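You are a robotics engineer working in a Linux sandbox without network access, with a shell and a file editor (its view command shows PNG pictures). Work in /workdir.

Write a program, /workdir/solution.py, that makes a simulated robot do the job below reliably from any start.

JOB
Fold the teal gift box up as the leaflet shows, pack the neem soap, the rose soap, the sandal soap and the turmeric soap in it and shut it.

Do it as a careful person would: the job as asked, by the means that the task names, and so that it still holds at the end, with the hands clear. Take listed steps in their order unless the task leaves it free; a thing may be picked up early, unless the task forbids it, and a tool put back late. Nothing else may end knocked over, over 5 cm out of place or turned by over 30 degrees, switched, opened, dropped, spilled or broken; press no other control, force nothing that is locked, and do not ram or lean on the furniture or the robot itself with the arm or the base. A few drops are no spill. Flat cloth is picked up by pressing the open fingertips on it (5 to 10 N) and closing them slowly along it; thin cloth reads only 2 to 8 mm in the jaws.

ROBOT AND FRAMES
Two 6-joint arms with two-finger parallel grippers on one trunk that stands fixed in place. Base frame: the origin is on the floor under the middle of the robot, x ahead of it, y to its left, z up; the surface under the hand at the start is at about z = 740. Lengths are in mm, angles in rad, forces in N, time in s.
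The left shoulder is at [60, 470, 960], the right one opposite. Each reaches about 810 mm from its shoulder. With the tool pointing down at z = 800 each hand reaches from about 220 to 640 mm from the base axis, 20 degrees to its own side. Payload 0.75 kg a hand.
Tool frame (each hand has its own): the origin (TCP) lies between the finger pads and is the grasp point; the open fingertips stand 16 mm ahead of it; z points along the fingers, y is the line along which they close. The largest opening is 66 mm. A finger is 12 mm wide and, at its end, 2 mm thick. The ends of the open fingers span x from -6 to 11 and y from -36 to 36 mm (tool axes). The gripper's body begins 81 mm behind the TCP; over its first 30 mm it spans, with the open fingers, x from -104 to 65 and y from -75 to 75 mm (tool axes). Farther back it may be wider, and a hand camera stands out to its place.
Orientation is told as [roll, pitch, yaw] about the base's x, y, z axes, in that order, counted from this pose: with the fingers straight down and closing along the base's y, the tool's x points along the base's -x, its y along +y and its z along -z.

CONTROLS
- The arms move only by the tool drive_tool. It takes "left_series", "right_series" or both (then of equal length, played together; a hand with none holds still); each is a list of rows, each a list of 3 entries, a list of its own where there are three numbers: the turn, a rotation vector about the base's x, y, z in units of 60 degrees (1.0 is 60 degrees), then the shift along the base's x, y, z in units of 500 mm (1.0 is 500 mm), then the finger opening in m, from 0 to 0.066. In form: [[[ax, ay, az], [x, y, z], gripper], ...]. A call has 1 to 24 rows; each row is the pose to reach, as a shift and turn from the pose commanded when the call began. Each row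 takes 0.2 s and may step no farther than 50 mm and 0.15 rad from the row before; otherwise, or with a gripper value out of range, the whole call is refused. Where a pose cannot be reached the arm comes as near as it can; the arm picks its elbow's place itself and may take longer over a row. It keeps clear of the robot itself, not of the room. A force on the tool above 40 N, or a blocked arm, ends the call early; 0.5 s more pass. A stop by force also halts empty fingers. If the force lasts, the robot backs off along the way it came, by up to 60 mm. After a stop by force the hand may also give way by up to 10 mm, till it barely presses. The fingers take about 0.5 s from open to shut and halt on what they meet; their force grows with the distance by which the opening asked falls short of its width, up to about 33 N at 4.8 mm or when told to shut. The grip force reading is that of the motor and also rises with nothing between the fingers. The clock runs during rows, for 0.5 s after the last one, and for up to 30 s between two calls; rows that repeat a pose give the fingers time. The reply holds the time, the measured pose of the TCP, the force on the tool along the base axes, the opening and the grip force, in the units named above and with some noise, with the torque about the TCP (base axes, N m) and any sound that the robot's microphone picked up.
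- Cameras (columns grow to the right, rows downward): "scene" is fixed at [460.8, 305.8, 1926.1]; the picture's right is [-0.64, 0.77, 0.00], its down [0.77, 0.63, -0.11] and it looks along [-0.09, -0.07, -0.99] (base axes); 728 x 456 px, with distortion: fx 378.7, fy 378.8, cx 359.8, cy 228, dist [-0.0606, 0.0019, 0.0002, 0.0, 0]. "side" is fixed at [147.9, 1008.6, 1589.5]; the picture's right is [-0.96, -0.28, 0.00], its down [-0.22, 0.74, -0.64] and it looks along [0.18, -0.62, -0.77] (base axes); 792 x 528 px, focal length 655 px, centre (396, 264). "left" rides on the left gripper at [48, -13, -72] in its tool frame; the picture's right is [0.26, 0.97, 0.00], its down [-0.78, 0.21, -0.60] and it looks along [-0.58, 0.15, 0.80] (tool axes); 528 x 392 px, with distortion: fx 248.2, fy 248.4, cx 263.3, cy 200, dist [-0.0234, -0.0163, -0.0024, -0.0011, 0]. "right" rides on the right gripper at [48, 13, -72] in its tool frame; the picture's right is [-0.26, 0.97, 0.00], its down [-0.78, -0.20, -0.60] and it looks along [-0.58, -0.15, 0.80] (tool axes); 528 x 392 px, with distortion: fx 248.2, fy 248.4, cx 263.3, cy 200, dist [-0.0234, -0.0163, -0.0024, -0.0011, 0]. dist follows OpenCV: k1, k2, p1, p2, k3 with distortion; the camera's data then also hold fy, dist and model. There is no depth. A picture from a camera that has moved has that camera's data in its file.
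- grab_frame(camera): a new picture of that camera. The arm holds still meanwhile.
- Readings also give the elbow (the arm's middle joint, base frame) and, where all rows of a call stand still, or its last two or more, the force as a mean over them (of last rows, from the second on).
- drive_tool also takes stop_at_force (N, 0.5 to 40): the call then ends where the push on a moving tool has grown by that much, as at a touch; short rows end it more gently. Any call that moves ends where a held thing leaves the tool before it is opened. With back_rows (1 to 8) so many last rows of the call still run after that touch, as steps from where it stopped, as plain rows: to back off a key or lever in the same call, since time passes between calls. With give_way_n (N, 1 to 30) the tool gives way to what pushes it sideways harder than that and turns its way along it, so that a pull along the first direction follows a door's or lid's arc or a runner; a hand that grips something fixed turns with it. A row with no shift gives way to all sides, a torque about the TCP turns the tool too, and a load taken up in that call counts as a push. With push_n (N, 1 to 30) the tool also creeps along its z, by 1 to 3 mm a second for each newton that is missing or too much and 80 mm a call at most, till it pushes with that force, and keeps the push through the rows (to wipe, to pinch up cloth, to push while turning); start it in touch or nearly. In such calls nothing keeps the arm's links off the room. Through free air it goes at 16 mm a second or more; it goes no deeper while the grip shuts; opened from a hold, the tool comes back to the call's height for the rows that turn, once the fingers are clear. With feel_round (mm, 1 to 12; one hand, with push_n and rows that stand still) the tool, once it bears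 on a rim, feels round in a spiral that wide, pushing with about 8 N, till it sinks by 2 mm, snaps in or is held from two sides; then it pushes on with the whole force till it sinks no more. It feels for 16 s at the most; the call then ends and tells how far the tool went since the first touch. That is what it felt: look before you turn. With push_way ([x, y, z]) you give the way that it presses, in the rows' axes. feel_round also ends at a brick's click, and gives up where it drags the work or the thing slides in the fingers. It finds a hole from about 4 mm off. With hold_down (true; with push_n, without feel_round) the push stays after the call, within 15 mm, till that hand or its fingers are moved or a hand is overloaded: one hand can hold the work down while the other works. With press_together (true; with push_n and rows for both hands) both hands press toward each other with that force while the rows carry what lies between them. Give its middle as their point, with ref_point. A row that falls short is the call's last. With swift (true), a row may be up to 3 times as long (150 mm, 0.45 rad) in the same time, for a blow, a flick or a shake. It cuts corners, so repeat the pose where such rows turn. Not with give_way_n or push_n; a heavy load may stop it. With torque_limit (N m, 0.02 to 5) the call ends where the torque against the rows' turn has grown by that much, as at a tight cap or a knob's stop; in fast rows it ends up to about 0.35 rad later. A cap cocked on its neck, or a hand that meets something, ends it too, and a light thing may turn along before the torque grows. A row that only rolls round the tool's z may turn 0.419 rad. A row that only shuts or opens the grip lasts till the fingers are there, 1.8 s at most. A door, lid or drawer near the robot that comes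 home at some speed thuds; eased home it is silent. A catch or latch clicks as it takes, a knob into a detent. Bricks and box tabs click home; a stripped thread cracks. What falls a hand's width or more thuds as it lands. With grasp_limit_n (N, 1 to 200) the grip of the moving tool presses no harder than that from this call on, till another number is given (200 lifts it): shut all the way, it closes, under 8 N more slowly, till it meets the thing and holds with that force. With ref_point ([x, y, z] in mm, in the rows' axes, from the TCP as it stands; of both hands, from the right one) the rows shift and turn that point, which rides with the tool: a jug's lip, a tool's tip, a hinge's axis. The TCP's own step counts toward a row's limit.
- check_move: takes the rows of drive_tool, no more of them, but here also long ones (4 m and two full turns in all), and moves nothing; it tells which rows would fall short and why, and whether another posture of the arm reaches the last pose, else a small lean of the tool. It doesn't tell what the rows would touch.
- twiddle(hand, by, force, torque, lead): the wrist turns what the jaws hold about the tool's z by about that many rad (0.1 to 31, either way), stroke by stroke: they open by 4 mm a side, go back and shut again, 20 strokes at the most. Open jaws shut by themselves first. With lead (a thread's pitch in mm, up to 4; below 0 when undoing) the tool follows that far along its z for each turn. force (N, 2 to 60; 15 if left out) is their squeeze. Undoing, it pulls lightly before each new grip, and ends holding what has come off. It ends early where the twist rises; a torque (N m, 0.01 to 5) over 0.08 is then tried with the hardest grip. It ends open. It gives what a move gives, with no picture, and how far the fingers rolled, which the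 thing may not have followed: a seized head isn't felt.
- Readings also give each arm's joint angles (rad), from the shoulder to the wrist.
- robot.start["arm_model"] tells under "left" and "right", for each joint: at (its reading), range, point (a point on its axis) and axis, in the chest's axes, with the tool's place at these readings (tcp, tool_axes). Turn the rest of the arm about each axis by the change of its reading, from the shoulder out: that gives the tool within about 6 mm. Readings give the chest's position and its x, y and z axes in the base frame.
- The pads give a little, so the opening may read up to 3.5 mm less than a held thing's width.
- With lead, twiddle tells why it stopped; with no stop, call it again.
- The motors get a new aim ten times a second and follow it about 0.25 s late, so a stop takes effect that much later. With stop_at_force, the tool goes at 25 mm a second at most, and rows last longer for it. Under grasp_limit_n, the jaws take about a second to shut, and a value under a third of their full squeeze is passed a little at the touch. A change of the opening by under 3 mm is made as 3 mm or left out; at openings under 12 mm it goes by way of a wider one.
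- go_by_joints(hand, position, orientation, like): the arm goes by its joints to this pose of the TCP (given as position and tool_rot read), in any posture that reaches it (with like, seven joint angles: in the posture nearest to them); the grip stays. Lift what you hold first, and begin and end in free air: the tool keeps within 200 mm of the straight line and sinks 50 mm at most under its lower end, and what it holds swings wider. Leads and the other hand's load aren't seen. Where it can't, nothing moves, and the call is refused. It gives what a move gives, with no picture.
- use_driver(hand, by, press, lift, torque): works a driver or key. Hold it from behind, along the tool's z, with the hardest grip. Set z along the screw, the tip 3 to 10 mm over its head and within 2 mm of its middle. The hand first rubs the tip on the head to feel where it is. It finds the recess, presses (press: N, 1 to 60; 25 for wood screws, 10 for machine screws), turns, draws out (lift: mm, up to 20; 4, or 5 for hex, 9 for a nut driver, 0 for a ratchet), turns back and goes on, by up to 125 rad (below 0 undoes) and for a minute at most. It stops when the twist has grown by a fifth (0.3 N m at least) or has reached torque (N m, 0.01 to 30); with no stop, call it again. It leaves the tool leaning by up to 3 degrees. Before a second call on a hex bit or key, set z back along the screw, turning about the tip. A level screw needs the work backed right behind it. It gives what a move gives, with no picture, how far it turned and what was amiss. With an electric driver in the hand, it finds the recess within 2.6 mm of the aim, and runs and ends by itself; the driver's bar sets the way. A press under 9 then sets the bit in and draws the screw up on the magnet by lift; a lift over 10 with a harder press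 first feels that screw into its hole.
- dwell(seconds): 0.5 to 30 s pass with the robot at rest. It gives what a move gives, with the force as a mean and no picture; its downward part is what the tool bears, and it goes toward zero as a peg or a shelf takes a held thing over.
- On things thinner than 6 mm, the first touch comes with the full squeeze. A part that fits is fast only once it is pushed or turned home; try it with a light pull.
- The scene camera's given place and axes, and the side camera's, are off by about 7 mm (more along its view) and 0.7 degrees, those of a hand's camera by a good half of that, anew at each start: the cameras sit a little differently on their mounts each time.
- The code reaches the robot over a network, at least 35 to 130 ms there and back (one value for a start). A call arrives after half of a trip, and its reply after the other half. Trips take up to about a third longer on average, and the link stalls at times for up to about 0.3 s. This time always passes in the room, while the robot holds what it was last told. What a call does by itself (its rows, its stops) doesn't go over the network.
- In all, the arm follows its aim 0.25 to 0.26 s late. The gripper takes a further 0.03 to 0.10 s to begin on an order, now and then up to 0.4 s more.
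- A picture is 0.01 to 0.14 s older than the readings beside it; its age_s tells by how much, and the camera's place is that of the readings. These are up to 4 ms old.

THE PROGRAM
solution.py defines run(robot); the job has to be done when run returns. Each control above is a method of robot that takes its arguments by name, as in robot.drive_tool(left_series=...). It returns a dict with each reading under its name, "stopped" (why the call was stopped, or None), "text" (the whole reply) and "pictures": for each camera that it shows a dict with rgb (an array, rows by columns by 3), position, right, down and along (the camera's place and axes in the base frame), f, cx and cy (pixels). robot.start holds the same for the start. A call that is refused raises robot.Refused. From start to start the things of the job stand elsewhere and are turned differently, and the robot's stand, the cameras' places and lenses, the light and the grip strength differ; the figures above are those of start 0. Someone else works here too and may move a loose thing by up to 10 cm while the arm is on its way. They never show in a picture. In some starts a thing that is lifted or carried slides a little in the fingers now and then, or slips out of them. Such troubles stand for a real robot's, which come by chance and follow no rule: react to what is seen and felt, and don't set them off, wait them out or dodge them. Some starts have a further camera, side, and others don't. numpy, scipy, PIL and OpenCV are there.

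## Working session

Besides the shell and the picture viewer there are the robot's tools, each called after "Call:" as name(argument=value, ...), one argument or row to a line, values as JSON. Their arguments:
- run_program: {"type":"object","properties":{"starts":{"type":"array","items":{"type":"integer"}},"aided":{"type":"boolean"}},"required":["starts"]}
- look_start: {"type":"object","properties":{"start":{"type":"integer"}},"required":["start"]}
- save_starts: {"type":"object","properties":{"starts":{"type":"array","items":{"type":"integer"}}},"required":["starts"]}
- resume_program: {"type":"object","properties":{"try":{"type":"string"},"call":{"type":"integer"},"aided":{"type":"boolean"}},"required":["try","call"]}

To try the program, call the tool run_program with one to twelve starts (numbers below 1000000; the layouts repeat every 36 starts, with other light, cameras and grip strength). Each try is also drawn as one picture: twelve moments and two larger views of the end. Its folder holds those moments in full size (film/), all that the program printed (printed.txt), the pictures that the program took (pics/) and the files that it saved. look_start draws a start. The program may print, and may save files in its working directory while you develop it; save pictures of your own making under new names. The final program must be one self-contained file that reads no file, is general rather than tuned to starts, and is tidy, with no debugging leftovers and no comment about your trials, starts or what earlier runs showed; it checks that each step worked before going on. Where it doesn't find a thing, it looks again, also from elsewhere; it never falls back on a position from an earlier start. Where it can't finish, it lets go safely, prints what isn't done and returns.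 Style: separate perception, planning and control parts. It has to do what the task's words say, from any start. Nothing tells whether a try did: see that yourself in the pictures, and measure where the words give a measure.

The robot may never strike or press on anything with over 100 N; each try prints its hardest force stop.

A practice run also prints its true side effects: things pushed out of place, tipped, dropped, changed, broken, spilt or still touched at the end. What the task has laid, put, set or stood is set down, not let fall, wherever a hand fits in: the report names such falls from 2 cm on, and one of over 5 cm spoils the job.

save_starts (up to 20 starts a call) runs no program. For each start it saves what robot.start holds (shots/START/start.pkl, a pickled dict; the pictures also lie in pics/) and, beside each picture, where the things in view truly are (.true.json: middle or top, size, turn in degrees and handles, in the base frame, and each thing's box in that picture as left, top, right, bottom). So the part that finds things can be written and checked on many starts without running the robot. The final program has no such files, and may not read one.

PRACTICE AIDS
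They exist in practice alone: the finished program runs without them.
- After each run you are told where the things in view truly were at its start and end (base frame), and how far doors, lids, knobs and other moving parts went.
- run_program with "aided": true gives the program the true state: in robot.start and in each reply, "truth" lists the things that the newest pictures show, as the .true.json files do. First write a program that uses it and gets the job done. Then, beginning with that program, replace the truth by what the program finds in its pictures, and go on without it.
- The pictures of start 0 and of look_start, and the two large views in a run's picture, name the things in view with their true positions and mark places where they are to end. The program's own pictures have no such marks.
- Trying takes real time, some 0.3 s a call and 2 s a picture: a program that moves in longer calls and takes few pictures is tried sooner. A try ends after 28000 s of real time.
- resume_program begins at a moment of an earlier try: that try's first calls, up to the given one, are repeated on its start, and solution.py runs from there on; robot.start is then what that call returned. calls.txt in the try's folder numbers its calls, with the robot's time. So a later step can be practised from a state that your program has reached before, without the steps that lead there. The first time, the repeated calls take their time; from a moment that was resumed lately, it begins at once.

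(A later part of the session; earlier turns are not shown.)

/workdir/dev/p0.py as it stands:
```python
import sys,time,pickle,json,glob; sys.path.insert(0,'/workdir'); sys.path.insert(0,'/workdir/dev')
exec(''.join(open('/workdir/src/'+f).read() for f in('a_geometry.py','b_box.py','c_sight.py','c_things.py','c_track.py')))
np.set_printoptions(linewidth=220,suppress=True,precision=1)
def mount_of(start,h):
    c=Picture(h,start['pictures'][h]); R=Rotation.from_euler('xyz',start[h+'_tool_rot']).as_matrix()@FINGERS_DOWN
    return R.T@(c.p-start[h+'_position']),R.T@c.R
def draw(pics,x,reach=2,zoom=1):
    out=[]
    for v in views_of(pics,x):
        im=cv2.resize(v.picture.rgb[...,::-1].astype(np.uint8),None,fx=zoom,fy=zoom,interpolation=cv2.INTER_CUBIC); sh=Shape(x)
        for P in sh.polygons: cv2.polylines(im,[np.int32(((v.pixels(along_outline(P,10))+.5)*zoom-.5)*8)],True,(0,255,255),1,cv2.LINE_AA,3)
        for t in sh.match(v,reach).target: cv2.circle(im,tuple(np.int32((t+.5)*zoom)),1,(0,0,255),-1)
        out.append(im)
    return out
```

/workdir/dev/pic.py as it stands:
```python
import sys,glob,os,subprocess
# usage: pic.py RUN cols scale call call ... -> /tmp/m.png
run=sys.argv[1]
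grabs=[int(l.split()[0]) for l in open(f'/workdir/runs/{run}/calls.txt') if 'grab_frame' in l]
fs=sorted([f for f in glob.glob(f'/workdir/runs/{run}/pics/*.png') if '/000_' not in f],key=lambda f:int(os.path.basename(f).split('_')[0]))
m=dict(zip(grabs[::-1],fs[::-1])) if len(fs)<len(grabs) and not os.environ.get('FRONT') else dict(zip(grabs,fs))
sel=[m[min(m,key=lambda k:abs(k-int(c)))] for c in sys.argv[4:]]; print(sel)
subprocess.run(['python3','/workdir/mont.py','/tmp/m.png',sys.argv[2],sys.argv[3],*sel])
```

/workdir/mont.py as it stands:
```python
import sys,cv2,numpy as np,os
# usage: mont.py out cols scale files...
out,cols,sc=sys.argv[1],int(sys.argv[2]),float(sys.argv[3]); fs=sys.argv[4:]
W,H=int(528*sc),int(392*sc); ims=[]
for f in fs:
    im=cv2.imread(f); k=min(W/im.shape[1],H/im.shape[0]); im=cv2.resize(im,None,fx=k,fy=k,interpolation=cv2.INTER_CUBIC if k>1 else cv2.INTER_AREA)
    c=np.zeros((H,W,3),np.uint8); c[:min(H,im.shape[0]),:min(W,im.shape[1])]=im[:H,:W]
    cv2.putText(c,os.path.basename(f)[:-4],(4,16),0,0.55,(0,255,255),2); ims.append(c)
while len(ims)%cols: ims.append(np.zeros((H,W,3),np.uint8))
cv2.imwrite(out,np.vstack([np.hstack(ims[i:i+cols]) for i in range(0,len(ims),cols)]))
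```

Call:
run_program(
  starts=[120,121,124,125,126,128],
  aided=true,
)

```text
start 120: the program ran to its end; ended at 1604 s after 784 calls; force stops 0; side effects: none; picture: runs/105_start120/film.png
truly, at the start (base frame, mm): teal gift box middle [326.0, 158.0, 741.0], turned -71.0 degrees; neem soap middle [460.0, -94.0, 754.0], turned -63.0 degrees; teal gift box inside top [328.0, 158.0, 743.0], turned -71.0 degrees; rose soap middle [383.0, -128.0, 754.0], turned -68.0 degrees; sandal soap middle [502.0, -189.0, 754.0], turned -70.0 degrees; turmeric soap middle [425.0, -223.0, 754.0], turned -64.0 degrees; teal gift box front wall middle [240.0, 129.0, 741.0], turned to -0.0 degrees (shut 90.0, open 0.0); teal gift box right side middle [367.0, 39.0, 741.0], turned to 0.0 degrees (shut 90.0, open 0.0); teal gift box back wall middle [412.0, 187.0, 741.0], turned to -0.0 degrees (shut 90.0, open 0.0); teal gift box wall top middle [214.0, 120.0, 741.0], turned to -0.0 degrees (shut 90.0, open 0.0); teal gift box right front ear middle [279.0, 9.0, 741.0], turned to -0.0 degrees (shut 90.0, open 0.0); teal gift box right back ear middle [452.0, 68.0, 741.0], turned to 0.0 degrees (shut 90.0, open 0.0); teal gift box inner wall middle [189.0, 111.0, 741.0], turned to -0.0 degrees (shut 90.0, open 0.0); teal gift box left side middle [286.0, 277.0, 741.0], turned to 0.0 degrees (shut 90.0, open 0.0); guest soap tray middle [442.0, -158.0, 747.0], turned -156.0 degrees; teal gift box left front ear middle [199.0, 247.0, 741.0], turned to -0.0 degrees (shut 90.0, open 0.0)
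truly, at the end (base frame, mm): teal gift box middle [348.0, 55.0, 741.0], turned 5.0 degrees; neem soap middle [304.0, 34.0, 753.0], turned 5.0 degrees; teal gift box inside top [348.0, 57.0, 743.0], turned 5.0 degrees; rose soap middle [389.0, 42.0, 753.0], turned 7.0 degrees; sandal soap middle [300.0, 86.0, 753.0], turned 6.0 degrees; turmeric soap middle [384.0, 94.0, 753.0], turned -176.0 degrees; guest soap tray middle [442.0, -157.0, 747.0], turned -156.0 degrees; teal gift box wall top middle [354.0, -8.0, 790.0], turned to 87.9 degrees (shut 90.0, open 0.0); teal gift box back wall middle [342.0, 122.0, 766.0], turned to 89.6 degrees (shut 90.0, open 0.0); teal gift box left back ear middle [268.0, 111.0, 766.0], turned to 89.6 degrees (shut 90.0, open 0.0); teal gift box right front ear middle [426.0, -1.0, 766.0], turned to 89.6 degrees (shut 90.0, open 0.0); teal gift box front wall middle [354.0, -11.0, 766.0], turned to 89.4 degrees (shut 90.0, open 0.0); box leaflet middle [593.0, 561.0, 873.0], turned -90.0 degrees; teal gift box inner wall middle [354.0, -4.0, 766.0], turned to 91.3 degrees (shut 90.0, open 0.0); teal gift box lid flap middle [353.0, -1.0, 770.0], turned to 89.8 degrees (shut 90.0, open 0.0); teal gift box right back ear middle [417.0, 125.0, 766.0], turned to 89.6 degrees (shut 90.0, open 0.0)
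truly, parts that move: teal gift box front wall turns from 90 (shut) to 0 (open) degrees: -0 at the start, -0.9 to 90.6 on the way, 89.4 at the end; teal gift box right side turns from 90 (shut) to 0 (open) degrees: 0 at the start, 0 to 146.2 on the way, 89.1 at the end; teal gift box back wall turns from 90 (shut) to 0 (open) degrees: -0 at the start, -1.9 to 90.5 on the way, 89.6 at the end; teal gift box wall top turns from 90 (shut) to 0 (open) degrees: -0 at the start, -0.1 to 103.8 on the way, 87.9 at the end; teal gift box right front ear turns from 90 (shut) to 0 (open) degrees: -0 at the start, -27.5 to 148.2 on the way, 89.6 at the end; teal gift box right back ear turns from 90 (shut) to 0 (open) degrees: 0 at the start, -27.5 to 149.4 on the way, 89.6 at the end; teal gift box inner wall turns from 90 (shut) to 0 (open) degrees: -0 at the start, -3.1 to 110.8 on the way, 91.3 at the end; teal gift box left side turns from 90 (shut) to 0 (open) degrees: 0 at the start, 0 to 141.5 on the way, 89.1 at the end
DONE 784 1603.4

start 121: the program ran to its end; ended at 1712 s after 833 calls; force stops 1, the hardest at 40 N; side effects: none; picture: runs/105_start121/film.png
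truly, at the start (base frame, mm): teal gift box middle [273.0, 226.0, 741.0], turned -70.0 degrees; neem soap middle [339.0, -68.0, 754.0], turned 54.0 degrees; teal gift box inside top [274.0, 227.0, 743.0], turned -70.0 degrees; rose soap middle [404.0, -122.0, 754.0], turned 49.0 degrees; sandal soap middle [405.0, 12.0, 754.0], turned 47.0 degrees; turmeric soap middle [470.0, -41.0, 754.0], turned 53.0 degrees; teal gift box lid middle [438.0, 287.0, 741.0], turned to -0.0 degrees (shut 90.0, open 0.0); teal gift box back wall middle [358.0, 258.0, 741.0], turned to -0.0 degrees (shut 90.0, open 0.0); teal gift box left lid wing middle [401.0, 396.0, 741.0], turned to 0.0 degrees (shut 90.0, open 0.0); teal gift box lid flap middle [514.0, 315.0, 741.0], turned to 0.0 degrees (shut 90.0, open 0.0); teal gift box left back ear middle [314.0, 375.0, 741.0], turned to 0.0 degrees (shut 90.0, open 0.0); teal gift box right lid wing middle [480.0, 180.0, 741.0], turned to 0.0 degrees (shut 90.0, open 0.0); teal gift box right back ear middle [401.0, 140.0, 741.0], turned to 0.0 degrees (shut 90.0, open 0.0); teal gift box left side middle [229.0, 344.0, 741.0], turned to 0.0 degrees (shut 90.0, open 0.0); guest soap tray middle [405.0, -55.0, 747.0], turned -39.0 degrees; teal gift box right side middle [316.0, 108.0, 741.0], turned to 0.0 degrees (shut 90.0, open 0.0)
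truly, at the end (base frame, mm): teal gift box middle [413.0, 188.0, 741.0], turned -20.0 degrees; neem soap middle [365.0, 184.0, 753.0], turned -21.0 degrees; teal gift box inside top [414.0, 189.0, 743.0], turned -20.0 degrees; rose soap middle [444.0, 154.0, 753.0], turned 158.0 degrees; sandal soap middle [386.0, 236.0, 753.0], turned 159.0 degrees; turmeric soap middle [461.0, 208.0, 753.0], turned 161.0 degrees; teal gift box left back ear middle [365.0, 273.0, 766.0], turned to 89.5 degrees (shut 90.0, open 0.0); teal gift box left lid wing middle [323.0, 225.0, 770.0], turned to 87.8 degrees (shut 90.0, open 0.0); teal gift box left side middle [318.0, 223.0, 766.0], turned to 89.9 degrees (shut 90.0, open 0.0); teal gift box lid middle [416.0, 194.0, 788.0], turned to 93.0 degrees (shut 90.0, open 0.0); teal gift box back wall middle [437.0, 251.0, 766.0], turned to 88.0 degrees (shut 90.0, open 0.0); guest soap tray middle [405.0, -60.0, 747.0], turned -40.0 degrees; teal gift box wall top middle [391.0, 128.0, 789.0], turned to 94.8 degrees (shut 90.0, open 0.0); teal gift box lid flap middle [394.0, 136.0, 768.0], turned to 86.7 degrees (shut 90.0, open 0.0); teal gift box inner wall middle [393.0, 132.0, 765.0], turned to 84.3 degrees (shut 90.0, open 0.0); teal gift box right back ear middle [505.0, 222.0, 766.0], turned to 89.5 degrees (shut 90.0, open 0.0)
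truly, parts that move: teal gift box lid turns from 90 (shut) to 0 (open) degrees: -0 at the start, -0.2 to 93 on the way, 93 at the end; teal gift box back wall turns from 90 (shut) to 0 (open) degrees: -0 at the start, -1.2 to 90.5 on the way, 88 at the end; teal gift box left lid wing turns from 90 (shut) to 0 (open) degrees: 0 at the start, 0 to 110.2 on the way, 87.8 at the end; teal gift box lid flap turns from 90 (shut) to 0 (open) degrees: 0 at the start, 0 to 124 on the way, 86.7 at the end; teal gift box left back ear turns from 90 (shut) to 0 (open) degrees: 0 at the start, -28.3 to 151.3 on the way, 89.5 at the end; teal gift box right lid wing turns from 90 (shut) to 0 (open) degrees: 0 at the start, 0 to 155.3 on the way, 91.1 at the end; teal gift box right back ear turns from 90 (shut) to 0 (open) degrees: 0 at the start, -15.8 to 150.2 on the way, 89.5 at the end; teal gift box left side turns from 90 (shut) to 0 (open) degrees: 0 at the start, 0 to 146.8 on the way, 89.9 at the end
DONE 833 1711.5

start 124: the program ran to its end; ended at 1662 s after 812 calls; force stops 0; side effects: none; picture: runs/105_start124/film.png
truly, at the start (base frame, mm): teal gift box middle [285.0, 234.0, 741.0], turned -75.0 degrees; neem soap middle [425.0, -9.0, 754.0], turned -98.0 degrees; teal gift box inside top [287.0, 234.0, 743.0], turned -75.0 degrees; rose soap middle [342.0, 8.0, 754.0], turned -103.0 degrees; sandal soap middle [404.0, -111.0, 754.0], turned -105.0 degrees; turmeric soap middle [322.0, -94.0, 754.0], turned -99.0 degrees; guest soap tray middle [373.0, -51.0, 747.0], turned 169.0 degrees; teal gift box lid middle [455.0, 281.0, 741.0], turned to -0.0 degrees (shut 90.0, open 0.0); teal gift box back wall middle [372.0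, 258.0, 741.0], turned to -0.0 degrees (shut 90.0, open 0.0); teal gift box lid flap middle [533.0, 302.0, 741.0], turned to 0.0 degrees (shut 90.0, open 0.0); teal gift box left lid wing middle [427.0, 392.0, 741.0], turned to 0.0 degrees (shut 90.0, open 0.0); teal gift box right lid wing middle [488.0, 171.0, 741.0], turned to 0.0 degrees (shut 90.0, open 0.0); teal gift box left back ear middle [338.0, 379.0, 741.0], turned to 0.0 degrees (shut 90.0, open 0.0); teal gift box right back ear middle [405.0, 137.0, 741.0], turned to 0.0 degrees (shut 90.0, open 0.0); teal gift box right side middle [318.0, 112.0, 741.0], turned to 0.0 degrees (shut 90.0, open 0.0); teal gift box right front ear middle [229.0, 88.0, 741.0], turned to -0.0 degrees (shut 90.0, open 0.0)
truly, at the end (base frame, mm): teal gift box middle [410.0, 169.0, 741.0], turned -19.0 degrees; neem soap middle [367.0, 166.0, 753.0], turned 162.0 degrees; teal gift box inside top [410.0, 171.0, 743.0], turned -19.0 degrees; sandal soap middle [382.0, 216.0, 753.0], turned -19.0 degrees; turmeric soap middle [455.0, 189.0, 753.0], turned -20.0 degrees; teal gift box left back ear middle [360.0, 253.0, 765.0], turned to 89.4 degrees (shut 90.0, open 0.0); teal gift box left lid wing middle [319.0, 205.0, 771.0], turned to 87.9 degrees (shut 90.0, open 0.0); teal gift box left side middle [314.0, 202.0, 766.0], turned to 90.3 degrees (shut 90.0, open 0.0); teal gift box back wall middle [432.0, 233.0, 766.0], turned to 87.4 degrees (shut 90.0, open 0.0); teal gift box lid middle [412.0, 176.0, 789.0], turned to 92.9 degrees (shut 90.0, open 0.0); guest soap tray middle [375.0, -57.0, 747.0], turned 168.0 degrees; teal gift box wall top middle [389.0, 109.0, 789.0], turned to 94.3 degrees (shut 90.0,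 open 0.0); teal gift box right back ear middle [501.0, 205.0, 765.0], turned to 89.4 degrees (shut 90.0, open 0.0); teal gift box lid flap middle [392.0, 117.0, 769.0], turned to 86.7 degrees (shut 90.0, open 0.0); teal gift box inner wall middle [390.0, 113.0, 765.0], turned to 84.8 degrees (shut 90.0, open 0.0); teal gift box front wall middle [388.0, 106.0, 766.0], turned to 89.4 degrees (shut 90.0, open 0.0)
truly, parts that move: teal gift box lid turns from 90 (shut) to 0 (open) degrees: -0 at the start, -0 to 92.9 on the way, 92.9 at the end; teal gift box back wall turns from 90 (shut) to 0 (open) degrees: -0 at the start, -2.5 to 90.5 on the way, 87.4 at the end; teal gift box lid flap turns from 90 (shut) to 0 (open) degrees: 0 at the start, 0 to 110.1 on the way, 86.7 at the end; teal gift box left lid wing turns from 90 (shut) to 0 (open) degrees: 0 at the start, 0 to 103.3 on the way, 87.9 at the end; teal gift box right lid wing turns from 90 (shut) to 0 (open) degrees: 0 at the start, 0 to 155.6 on the way, 92.5 at the end; teal gift box left back ear turns from 90 (shut) to 0 (open) degrees: 0 at the start, -27.9 to 151.8 on the way, 89.4 at the end; teal gift box right back ear turns from 90 (shut) to 0 (open) degrees: 0 at the start, -21.3 to 148.2 on the way, 89.4 at the end; teal gift box right side turns from 90 (shut) to 0 (open) degrees: 0 at the start, 0 to 143.9 on the way, 90 at the end
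DONE 812 1662.0

start 125: the program ran to its end; ended at 1515 s after 759 calls; force stops 0; side effects: soap dish was pushed out of place; picture: runs/105_start125/film.png
truly, at the start (base frame, mm): teal gift box middle [325.0, 98.0, 741.0], turned -90.0 degrees; neem soap middle [452.0, -132.0, 754.0], turned -53.0 degrees; teal gift box inside top [327.0, 98.0, 743.0], turned -90.0 degrees; rose soap middle [382.0, -179.0, 754.0], turned -58.0 degrees; sandal soap middle [510.0, -219.0, 754.0], turned -60.0 degrees; turmeric soap middle [440.0, -265.0, 754.0], turned -54.0 degrees; teal gift box back wall middle [416.0, 97.0, 741.0], turned to -0.0 degrees (shut 90.0, open 0.0); teal gift box front wall middle [234.0, 99.0, 741.0], turned to -0.0 degrees (shut 90.0, open 0.0); teal gift box right side middle [324.0, -28.0, 741.0], turned to 0.0 degrees (shut 90.0, open 0.0); teal gift box left side middle [326.0, 224.0, 741.0], turned to 0.0 degrees (shut 90.0, open 0.0); teal gift box wall top middle [207.0, 99.0, 741.0], turned to -0.0 degrees (shut 90.0, open 0.0); teal gift box right back ear middle [414.0, -28.0, 741.0], turned to 0.0 degrees (shut 90.0, open 0.0); teal gift box left back ear middle [416.0, 223.0, 741.0], turned to 0.0 degrees (shut 90.0, open 0.0); teal gift box inner wall middle [180.0, 99.0, 741.0], turned to -0.0 degrees (shut 90.0, open 0.0); teal gift box lid middle [501.0, 97.0, 741.0], turned to -0.0 degrees (shut 90.0, open 0.0); teal gift box right front ear middle [232.0, -27.0, 741.0], turned to -0.0 degrees (shut 90.0, open 0.0)
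truly, at the end (base frame, mm): teal gift box middle [360.0, -39.0, 741.0], turned 5.0 degrees; neem soap middle [317.0, -59.0, 753.0], turned 5.0 degrees; teal gift box inside top [360.0, -38.0, 743.0], turned 5.0 degrees; rose soap middle [402.0, -54.0, 753.0], turned -175.0 degrees; sandal soap middle [316.0, -8.0, 753.0], turned 5.0 degrees; turmeric soap middle [399.0, -3.0, 753.0], turned -176.0 degrees; guest soap tray middle [523.0, -310.0, 747.0], turned -146.0 degrees; teal gift box lid flap middle [346.0, 132.0, 891.0], turned to 52.3 degrees (shut 90.0, open 0.0); teal gift box wall top middle [366.0, -103.0, 789.0], turned to 91.9 degrees (shut 90.0, open 0.0); teal gift box right front ear middle [438.0, -96.0, 766.0], turned to 89.6 degrees (shut 90.0, open 0.0); teal gift box front wall middle [366.0, -106.0, 766.0], turned to 89.4 degrees (shut 90.0, open 0.0); teal gift box inner wall middle [365.0, -99.0, 766.0], turned to 87.2 degrees (shut 90.0, open 0.0); teal gift box left front ear middle [294.0, -109.0, 765.0], turned to 89.6 degrees (shut 90.0, open 0.0); teal gift box right side middle [461.0, -31.0, 766.0], turned to 90.0 degrees (shut 90.0, open 0.0); teal gift box lid middle [349.0, 99.0, 824.0], turned to 6.3 degrees (shut 90.0, open 0.0); teal gift box left lid wing middle [242.0, 81.0, 835.0], turned to 51.9 degrees (shut 90.0, open 0.0)
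truly, parts that move: teal gift box back wall turns from 90 (shut) to 0 (open) degrees: -0 at the start, -0.5 to 90.5 on the way, 45.2 at the end; teal gift box front wall turns from 90 (shut) to 0 (open) degrees: -0 at the start, -1.8 to 90.6 on the way, 89.4 at the end; teal gift box right side turns from 90 (shut) to 0 (open) degrees: 0 at the start, 0 to 144.5 on the way, 90 at the end; teal gift box left side turns from 90 (shut) to 0 (open) degrees: 0 at the start, 0 to 145.5 on the way, 90.2 at the end; teal gift box wall top turns from 90 (shut) to 0 (open) degrees: -0 at the start, -0.1 to 113.2 on the way, 91.9 at the end; teal gift box right back ear turns from 90 (shut) to 0 (open) degrees: 0 at the start, -23.5 to 149.2 on the way, 86.6 at the end; teal gift box left back ear turns from 90 (shut) to 0 (open) degrees: 0 at the start, -26.1 to 151.8 on the way, 86.7 at the end; teal gift box inner wall turns from 90 (shut) to 0 (open) degrees: -0 at the start, -3 to 111 on the way, 87.2 at the end
UNFINISHED packing the soaps the turmeric soap is not to be seen

start 126: the program ran to its end; ended at 1770 s after 867 calls; force stops 0; side effects: none; picture: runs/105_start126/film.png
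truly, at the start (base frame, mm): teal gift box middle [291.0, 197.0, 741.0], turned -88.0 degrees; neem soap middle [332.0, -126.0, 754.0], turned 47.0 degrees; teal gift box inside top [293.0, 197.0, 743.0], turned -88.0 degrees; rose soap middle [390.0, -187.0, 754.0], turned 42.0 degrees; sandal soap middle [407.0, -54.0, 754.0], turned 40.0 degrees; turmeric soap middle [465.0, -115.0, 754.0], turned 46.0 degrees; teal gift box right side middle [295.0, 71.0, 741.0], turned to 0.0 degrees (shut 90.0, open 0.0); teal gift box back wall middle [382.0, 200.0, 741.0], turned to -0.0 degrees (shut 90.0, open 0.0); teal gift box right back ear middle [386.0, 74.0, 741.0], turned to 0.0 degrees (shut 90.0, open 0.0); teal gift box front wall middle [201.0, 194.0, 741.0], turned to -0.0 degrees (shut 90.0, open 0.0); teal gift box right front ear middle [203.0, 68.0, 741.0], turned to -0.0 degrees (shut 90.0, open 0.0); teal gift box wall top middle [173.0, 193.0, 741.0], turned to -0.0 degrees (shut 90.0, open 0.0); teal gift box lid middle [468.0, 203.0, 741.0], turned to -0.0 degrees (shut 90.0, open 0.0); teal gift box right lid wing middle [474.0, 88.0, 741.0], turned to 0.0 degrees (shut 90.0, open 0.0); teal gift box left side middle [287.0, 323.0, 741.0], turned to 0.0 degrees (shut 90.0, open 0.0); teal gift box left back ear middle [377.0, 325.0, 741.0], turned to 0.0 degrees (shut 90.0, open 0.0)
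truly, at the end (base frame, mm): teal gift box middle [345.0, 117.0, 741.0], turned 5.0 degrees; neem soap middle [304.0, 94.0, 753.0], turned 5.0 degrees; teal gift box inside top [344.0, 119.0, 743.0], turned 5.0 degrees; rose soap middle [387.0, 104.0, 753.0], turned -176.0 degrees; sandal soap middle [299.0, 147.0, 753.0], turned 7.0 degrees; turmeric soap middle [379.0, 157.0, 753.0], turned -176.0 degrees; guest soap tray middle [391.0, -121.0, 747.0], turned -46.0 degrees; teal gift box left back ear middle [265.0, 174.0, 766.0], turned to 89.5 degrees (shut 90.0, open 0.0); teal gift box back wall middle [339.0, 184.0, 766.0], turned to 89.1 degrees (shut 90.0, open 0.0); teal gift box right back ear middle [414.0, 187.0, 766.0], turned to 89.5 degrees (shut 90.0, open 0.0); teal gift box lid middle [344.0, 123.0, 788.0], turned to 91.9 degrees (shut 90.0, open 0.0); box leaflet middle [520.0, 615.0, 873.0], turned -90.0 degrees; teal gift box left lid wing middle [247.0, 112.0, 770.0], turned to 87.7 degrees (shut 90.0, open 0.0); teal gift box left side middle [243.0, 108.0, 766.0], turned to 89.4 degrees (shut 90.0, open 0.0); teal gift box right lid wing middle [441.0, 128.0, 770.0], turned to 91.0 degrees (shut 90.0, open 0.0)
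truly, parts that move: teal gift box right side turns from 90 (shut) to 0 (open) degrees: 0 at the start, 0 to 145.9 on the way, 89.7 at the end; teal gift box back wall turns from 90 (shut) to 0 (open) degrees: -0 at the start, -2.4 to 90.5 on the way, 89.1 at the end; teal gift box right back ear turns from 90 (shut) to 0 (open) degrees: 0 at the start, -27.3 to 147 on the way, 89.5 at the end; teal gift box front wall turns from 90 (shut) to 0 (open) degrees: -0 at the start, -4 to 90.5 on the way, 89.4 at the end; teal gift box right front ear turns from 90 (shut) to 0 (open) degrees: -0 at the start, -27.4 to 147.7 on the way, 89.6 at the end; teal gift box wall top turns from 90 (shut) to 0 (open) degrees: -0 at the start, -0.2 to 106.3 on the way, 91.5 at the end; teal gift box lid turns from 90 (shut) to 0 (open) degrees: -0 at the start, -0 to 91.9 on the way, 91.9 at the end; teal gift box right lid wing turns from 90 (shut) to 0 (open) degrees: 0 at the start, 0 to 153.3 on the way, 91 at the end
DONE 867 1769.3

start 128: the program ran to its end; ended at 1805 s after 856 calls; force stops 2, the hardest at 40 N; side effects: none; picture: runs/105_start128/film.png
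truly, at the start (base frame, mm): teal gift box middle [309.0, 156.0, 741.0], turned -83.0 degrees; neem soap middle [359.0, -136.0, 754.0], turned -44.0 degrees; teal gift box inside top [311.0, 156.0, 743.0], turned -83.0 degrees; rose soap middle [298.0, -194.0, 754.0], turned -49.0 degrees; sandal soap middle [430.0, -213.0, 754.0], turned -51.0 degrees; turmeric soap middle [369.0, -270.0, 754.0], turned -45.0 degrees; guest soap tray middle [364.0, -203.0, 747.0], turned -137.0 degrees; teal gift box front wall middle [219.0, 144.0, 741.0], turned to -0.0 degrees (shut 90.0, open 0.0); teal gift box right front ear middle [234.0, 19.0, 741.0], turned to -0.0 degrees (shut 90.0, open 0.0); teal gift box right side middle [326.0, 31.0, 741.0], turned to 0.0 degrees (shut 90.0, open 0.0); teal gift box wall top middle [192.0, 140.0, 741.0], turned to -0.0 degrees (shut 90.0, open 0.0); teal gift box inner wall middle [166.0, 137.0, 741.0], turned to -0.0 degrees (shut 90.0, open 0.0); teal gift box back wall middle [400.0, 167.0, 741.0], turned to -0.0 degrees (shut 90.0, open 0.0); teal gift box right back ear middle [415.0, 43.0, 741.0], turned to 0.0 degrees (shut 90.0, open 0.0); teal gift box left front ear middle [202.0, 268.0, 741.0], turned to -0.0 degrees (shut 90.0, open 0.0); teal gift box left side middle [293.0, 280.0, 741.0], turned to 0.0 degrees (shut 90.0, open 0.0)
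truly, at the end (base frame, mm): teal gift box middle [348.0, 41.0, 741.0], turned 6.0 degrees; neem soap middle [310.0, 19.0, 753.0], turned 7.0 degrees; teal gift box inside top [348.0, 43.0, 743.0], turned 6.0 degrees; rose soap middle [389.0, 28.0, 753.0], turned -173.0 degrees; sandal soap middle [301.0, 70.0, 753.0], turned 6.0 degrees; turmeric soap middle [384.0, 80.0, 753.0], turned -174.0 degrees; guest soap tray middle [356.0, -206.0, 747.0], turned -137.0 degrees; teal gift box wall top middle [355.0, -22.0, 790.0], turned to 84.0 degrees (shut 90.0, open 0.0); box leaflet middle [520.0, 615.0, 873.0], turned -90.0 degrees; teal gift box right front ear middle [427.0, -14.0, 766.0], turned to 89.6 degrees (shut 90.0, open 0.0); teal gift box front wall middle [355.0, -25.0, 766.0], turned to 89.4 degrees (shut 90.0, open 0.0); teal gift box back wall middle [341.0, 108.0, 766.0], turned to 89.5 degrees (shut 90.0, open 0.0); teal gift box inner wall middle [354.0, -18.0, 767.0], turned to 95.1 degrees (shut 90.0, open 0.0); teal gift box left back ear middle [267.0, 96.0, 766.0], turned to 89.6 degrees (shut 90.0, open 0.0); teal gift box lid flap middle [354.0, -15.0, 769.0], turned to 89.1 degrees (shut 90.0, open 0.0); teal gift box right back ear middle [416.0, 112.0, 766.0], turned to 89.5 degrees (shut 90.0, open 0.0)
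truly, parts that move: teal gift box front wall turns from 90 (shut) to 0 (open) degrees: -0 at the start, -2.8 to 90.6 on the way, 89.4 at the end; teal gift box right front ear turns from 90 (shut) to 0 (open) degrees: -0 at the start, -22.6 to 146.1 on the way, 89.6 at the end; teal gift box right side turns from 90 (shut) to 0 (open) degrees: 0 at the start, 0 to 144.2 on the way, 89.2 at the end; teal gift box wall top turns from 90 (shut) to 0 (open) degrees: -0 at the start, -0.1 to 105.2 on the way, 84 at the end; teal gift box inner wall turns from 90 (shut) to 0 (open) degrees: -0 at the start, -2.6 to 110.7 on the way, 95.1 at the end; teal gift box back wall turns from 90 (shut) to 0 (open) degrees: -0 at the start, -2.6 to 90.5 on the way, 89.5 at the end; teal gift box right back ear turns from 90 (shut) to 0 (open) degrees: 0 at the start, -22.6 to 144.8 on the way, 89.5 at the end; teal gift box left front ear turns from 90 (shut) to 0 (open) degrees: -0 at the start, -11.9 to 151.5 on the way, 89.6 at the end
DONE 856 1805.0
```

```bash
cd /workdir && python3 dev/brief.py 105_start120 105_start121 105_start124 105_start125 105_start126 105_start128 | cut -c1-420; sed -n '/== folding the back/,$p' runs/105_start125/log.txt | cut -c1-220
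```

```text
105_start120 t1603  | T s | p32(32) b77(76) b84(84) c p0(0) p3(3) p32(32) b78(80) b85(87) | c E E | c p20(21) b30(31) b55(60) ROLL up LOCK click !406(reach) [out of reach] LOCK | c p34(34) b94(94) c p30(29) b51(50) p26(24) b53(50) | c RAISE STAND | S S S S | LID PRESS | P T | PRESS
105_start121 t1712  | T s | s p24(23) b50(50) b86(87) c p19(21) b43(44) b85(84) b85(84) | c E c E | c p20(21) !330 b26(30) b55(61) ROLL up click LOCK | p13 b12 b14 b14 b15 b15 b15 b44(44) b93(91) c p23(24) b53(51) p23(22) b43(42) | RAISE STAND | T S S S S | LID PRESS | P T | PRESS
105_start124 t1662  | T s | p25(24) b50(50) b84(86) b86(88) c p9(9) p33(32) b77(79) b80(82) b82(85) | c E c E | c p21(22) b25(28) b34(42) b56(63) ROLL up click LOCK | p22(24) b81(80) b84(84) b124(93) c p22(23) b54(51) p35(34) b54(52) | RAISE STAND | T S S S S | LID PRESS | P T | PRESS
105_start125 t1438  | T | p30(31) b74(76) b84(86) c p-0(0) p0(1) p3(4) p29(30) b78(79) b84(85) | c E E | c p20(21) b30(36) b56(64) ROLL up click LOCK !396(reach) [out of reach] LOCK | c p30(30) b94(90) c p19(20) b53(52) p33(32) b55(52) | c RAISE STAND | S S S S UNFINISHED the turmeric soap is not to be seen
105_start126 t1769  | T s | p21(21) b43(43) b79(81) b81(82) b84(86) c p0(0) p2(2) p19(19) b41(45) b82(84) b84(86) | c E E | c p1(0) p19(20) b35(34) b54(61) ROLL up click LOCK | c p31(33) b91(91) c p33(33) b56(53) p32(31) b52(51) | c RAISE STAND | T S S S [the soap has been moved] S S | LID PRESS | P T | PRESS
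105_start128 t1805  | T s | p20(21) b42(43) b72(72) b76(76) c b81(82) c p0(0) p2(4) p28(30) b68(70) b83(84) b85(86) | c E E !333 E | c p20(22) b28(29) b55(60) ROLL up !441 ROLL LOCK click | p9 p35 b89(88) b92(91) c p34(32) b52(50) p23(21) b50(49) | c RAISE RAISE | T S S S S | LID PRESS | P T | PRESS
== folding the back wall up
  carry [360. -40.  95.]
   pinch 1.9 32.0
544 t1092 look [358 -41  94] e [-2.7  1.   0.1] 338/6  fw=83(89) wt=72(92) iw=78(87) rfe=83(90) 1.0s
  raise_lid
   touch right 0.5 err [-1.0, 0.5, 0.5]
   pinch 2.0 20.0
      559 L1891 l err [-4.  2. -4.] w 2.0/0 g 19.8 F [ 30.  16. -16.] | [ 1. -3.  0.] wt=92 iw=87 bw=69 l=7 f=35 lbe=88 rbe=88
      564 L1893 l err [-3.  1.  2.] w 2.0/0 g 19.8 F [-14.  -6.  -2.] | [ 1. -3.  0.] bw=37 l=2 f=48 lbe=86 rbe=87
572 t1139 look [356 -40  94] e [-3.7  1.   0.2] 294/4  fw=83(89) wt=73(92) iw=78(87) bw=31 l=2(0) f=47(49) rfe=82(90) 1.9s
  stand_lid_up
   touch right 0.5 err [-0.8, 1.6, 0.5]
      586 L1909 l err [ 0. -3.  3.] w 66.0/65 g 0.0 F [19.  4. -1.] | [-0. -4. -0.] bw=90 l=18 lbe=90 lw=52 rbe=90
      591 L1911 l err [-1. -2.  1.] w 66.0/65 g 0.0 F [-10.  -8.  -5.] | [-0. -4. -0.] bw=46 lbe=87 rbe=87
598 t1186 look [355 -39  94] e [-4.8  1.4  0. ] 303/8  wt=114(92) iw=76(87) bw=47 l=4(7) f=70(52) rfe=82(90) 1.2s
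== packing the soaps
  tray [ 514. -316.   32.] [-9. -6. -2.]
   neem soap [ 527. -249.  126.] in box [-223. -153.] ('e', array([-2., -5., -1.]), 754.0, 0)
  carry_soap neem soap
   pinch 39.4 12.5
616 t1217 look [356 -40  94] e [-4.3  0.6 -0.2] 309/8  wt=113(92) iw=75(87) f=71(52) rfe=82(90) 1.3s
   neem soap [317. -58.   6.] in box [-15.  41.] ('e', array([-0., -1., -0.]), 753.0, 0)
   rose soap [ 456. -295.  121.] in box [-262.  -79.] ('e', array([-3., -5., -1.]), 754.0, 0)
  carry_soap rose soap
   pinch 39.4 11.0
648 t1287 look [357 -42  94] e [-3.4 -0.2 -0.1] 304/8  wt=113(92) iw=75(87) f=72(52) rfe=82(90) 1.3s
   rose soap [400. -60.   5.] in box [-21. -42.] ('e', array([-2., -8.,  1.]), 753.0, 0)
   sandal soap [ 583. -337.  122.] in box [-309. -204.] ('e', array([-3., -7.,  2.]), 754.0, 0)
  carry_soap sandal soap
   pinch 39.4 11.8
690 t1370 look [357 -44  93] e [-2.9 -1.6 -0.3] 266/4  wt=111(92) iw=70(87) f=72(52) rfe=82(90) 1.2s
   sandal soap [317.  -6.   5.] in box [41. 38.] ('e', array([1., 2., 0.]), 753.0, 0)
   turmeric soap [ 508. -384.  115.] in box [-349. -128.] ('e', array([ -8.,  -7., -11.]), 754.0, 0)
  carry_soap turmeric soap
   pinch 39.4 12.3
721 t1438 look [357 -44  94] e [-3.1 -1.5 -0.1] 291/3  wt=106(92) iw=70(87) f=75(52) rfe=82(90) 1.4s
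UNFINISHED the turmeric soap is not to be seen
```

View /workdir/runs/105_start125/film.png

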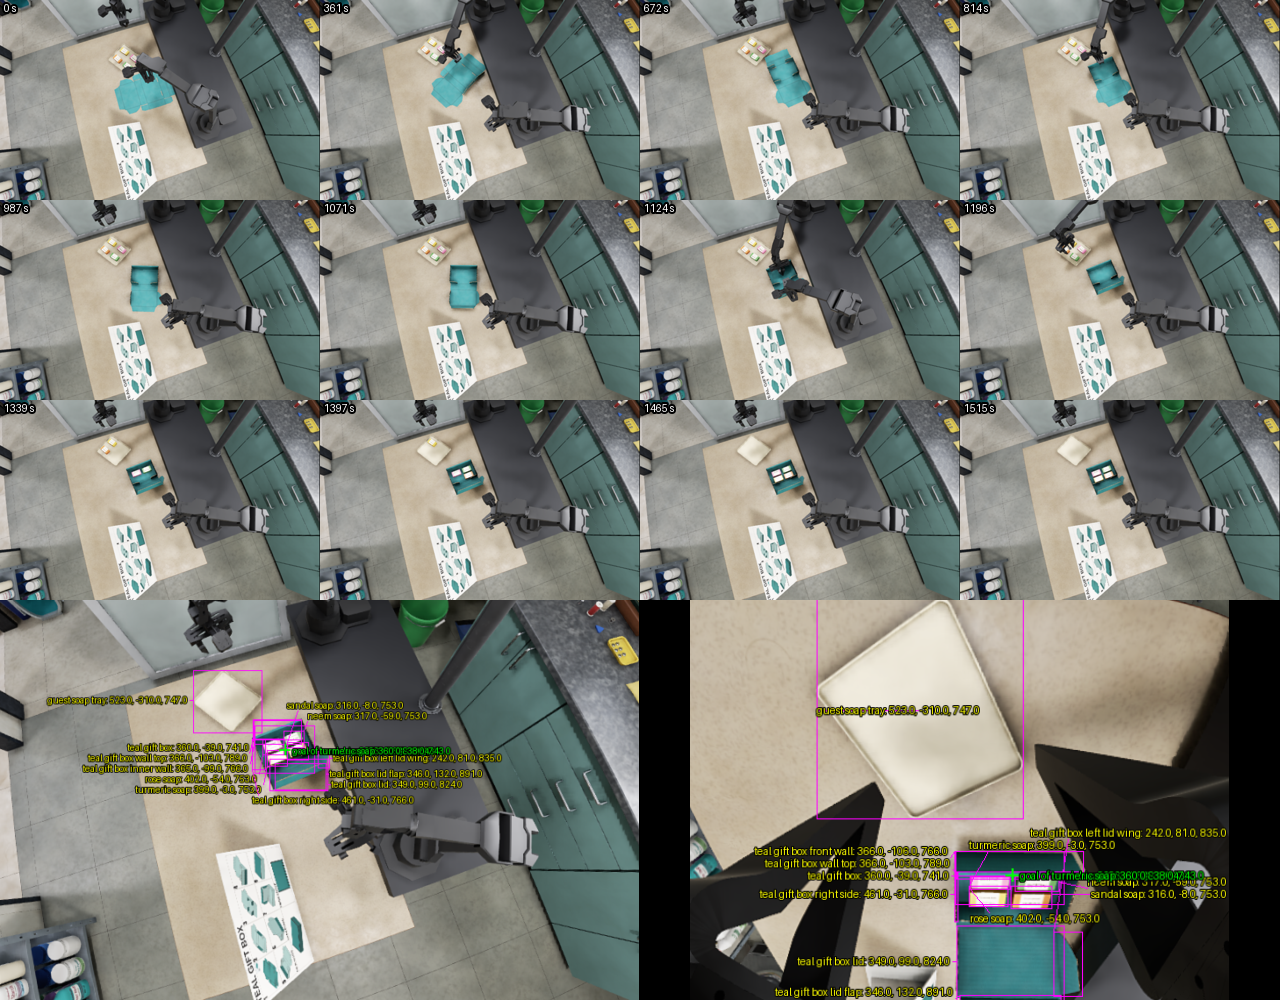

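```bash
cd /workdir && tail -42 runs/105_start125/calls.txt | cut -c1-90 | grep grab; cat dev/recs.py; python3 dev/pic.py 105_start125 3 0.8 719 720 721 726 730 738 742 750 754
```

```text
719 1437.8 s grab_frame
720 1437.9 s grab_frame
721 1438.0 s grab_frame
725 1450.9 s grab_frame
729 1461.5 s grab_frame
732 1464.8 s grab_frame
733 1464.9 s grab_frame
734 1465.0 s grab_frame
738 1477.5 s grab_frame
741 1483.8 s grab_frame
744 1487.9 s grab_frame
745 1488.0 s grab_frame
746 1488.1 s grab_frame
750 1502.4 s grab_frame
754 1511.1 s grab_frame
757 1514.8 s grab_frame
758 1514.8 s grab_frame
759 1514.9 s grab_frame
exec(open('/workdir/dev/p0.py').read())
from PIL import Image
import functools,os
@functools.lru_cache(None)
def files(run):
    grabs=[int(l.split()[0]) for l in open(f'/workdir/runs/{run}/calls.txt') if 'grab_frame' in l]
    fs=sorted([f for f in glob.glob(f'/workdir/runs/{run}/pics/*.png') if '/000_' not in f],key=lambda f:int(os.path.basename(f).split('_')[0]))
    return dict(zip(grabs[::-1],fs[::-1])) if len(fs)<len(grabs) and not os.environ.get('FRONT') else dict(zip(grabs,fs))
def load_pic(run,n,cam,mounts):
    f=files(run)[n]; assert cam in f,(f,cam,n); d=json.load(open(f[:-4]+'.json')); d['rgb']=np.array(Image.open(f).convert('RGB'))
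    p=Picture(cam,d,mounts.get(cam)); p.n=n; p.file=f; return p
def records(run): return pickle.load(open(f'/workdir/runs/{run}/records.pkl','rb'))
['/workdir/runs/105_start125/pics/749_scene.png', '/workdir/runs/105_start125/pics/750_left.png', '/workdir/runs/105_start125/pics/751_right.png', '/workdir/runs/105_start125/pics/755_right.png', '/workdir/runs/105_start125/pics/759_right.png', '/workdir/runs/105_start125/pics/768_right.png', '/workdir/runs/105_start125/pics/771_right.png', '/workdir/runs/105_start125/pics/780_right.png', '/workdir/runs/105_start125/pics/784_right.png']
```

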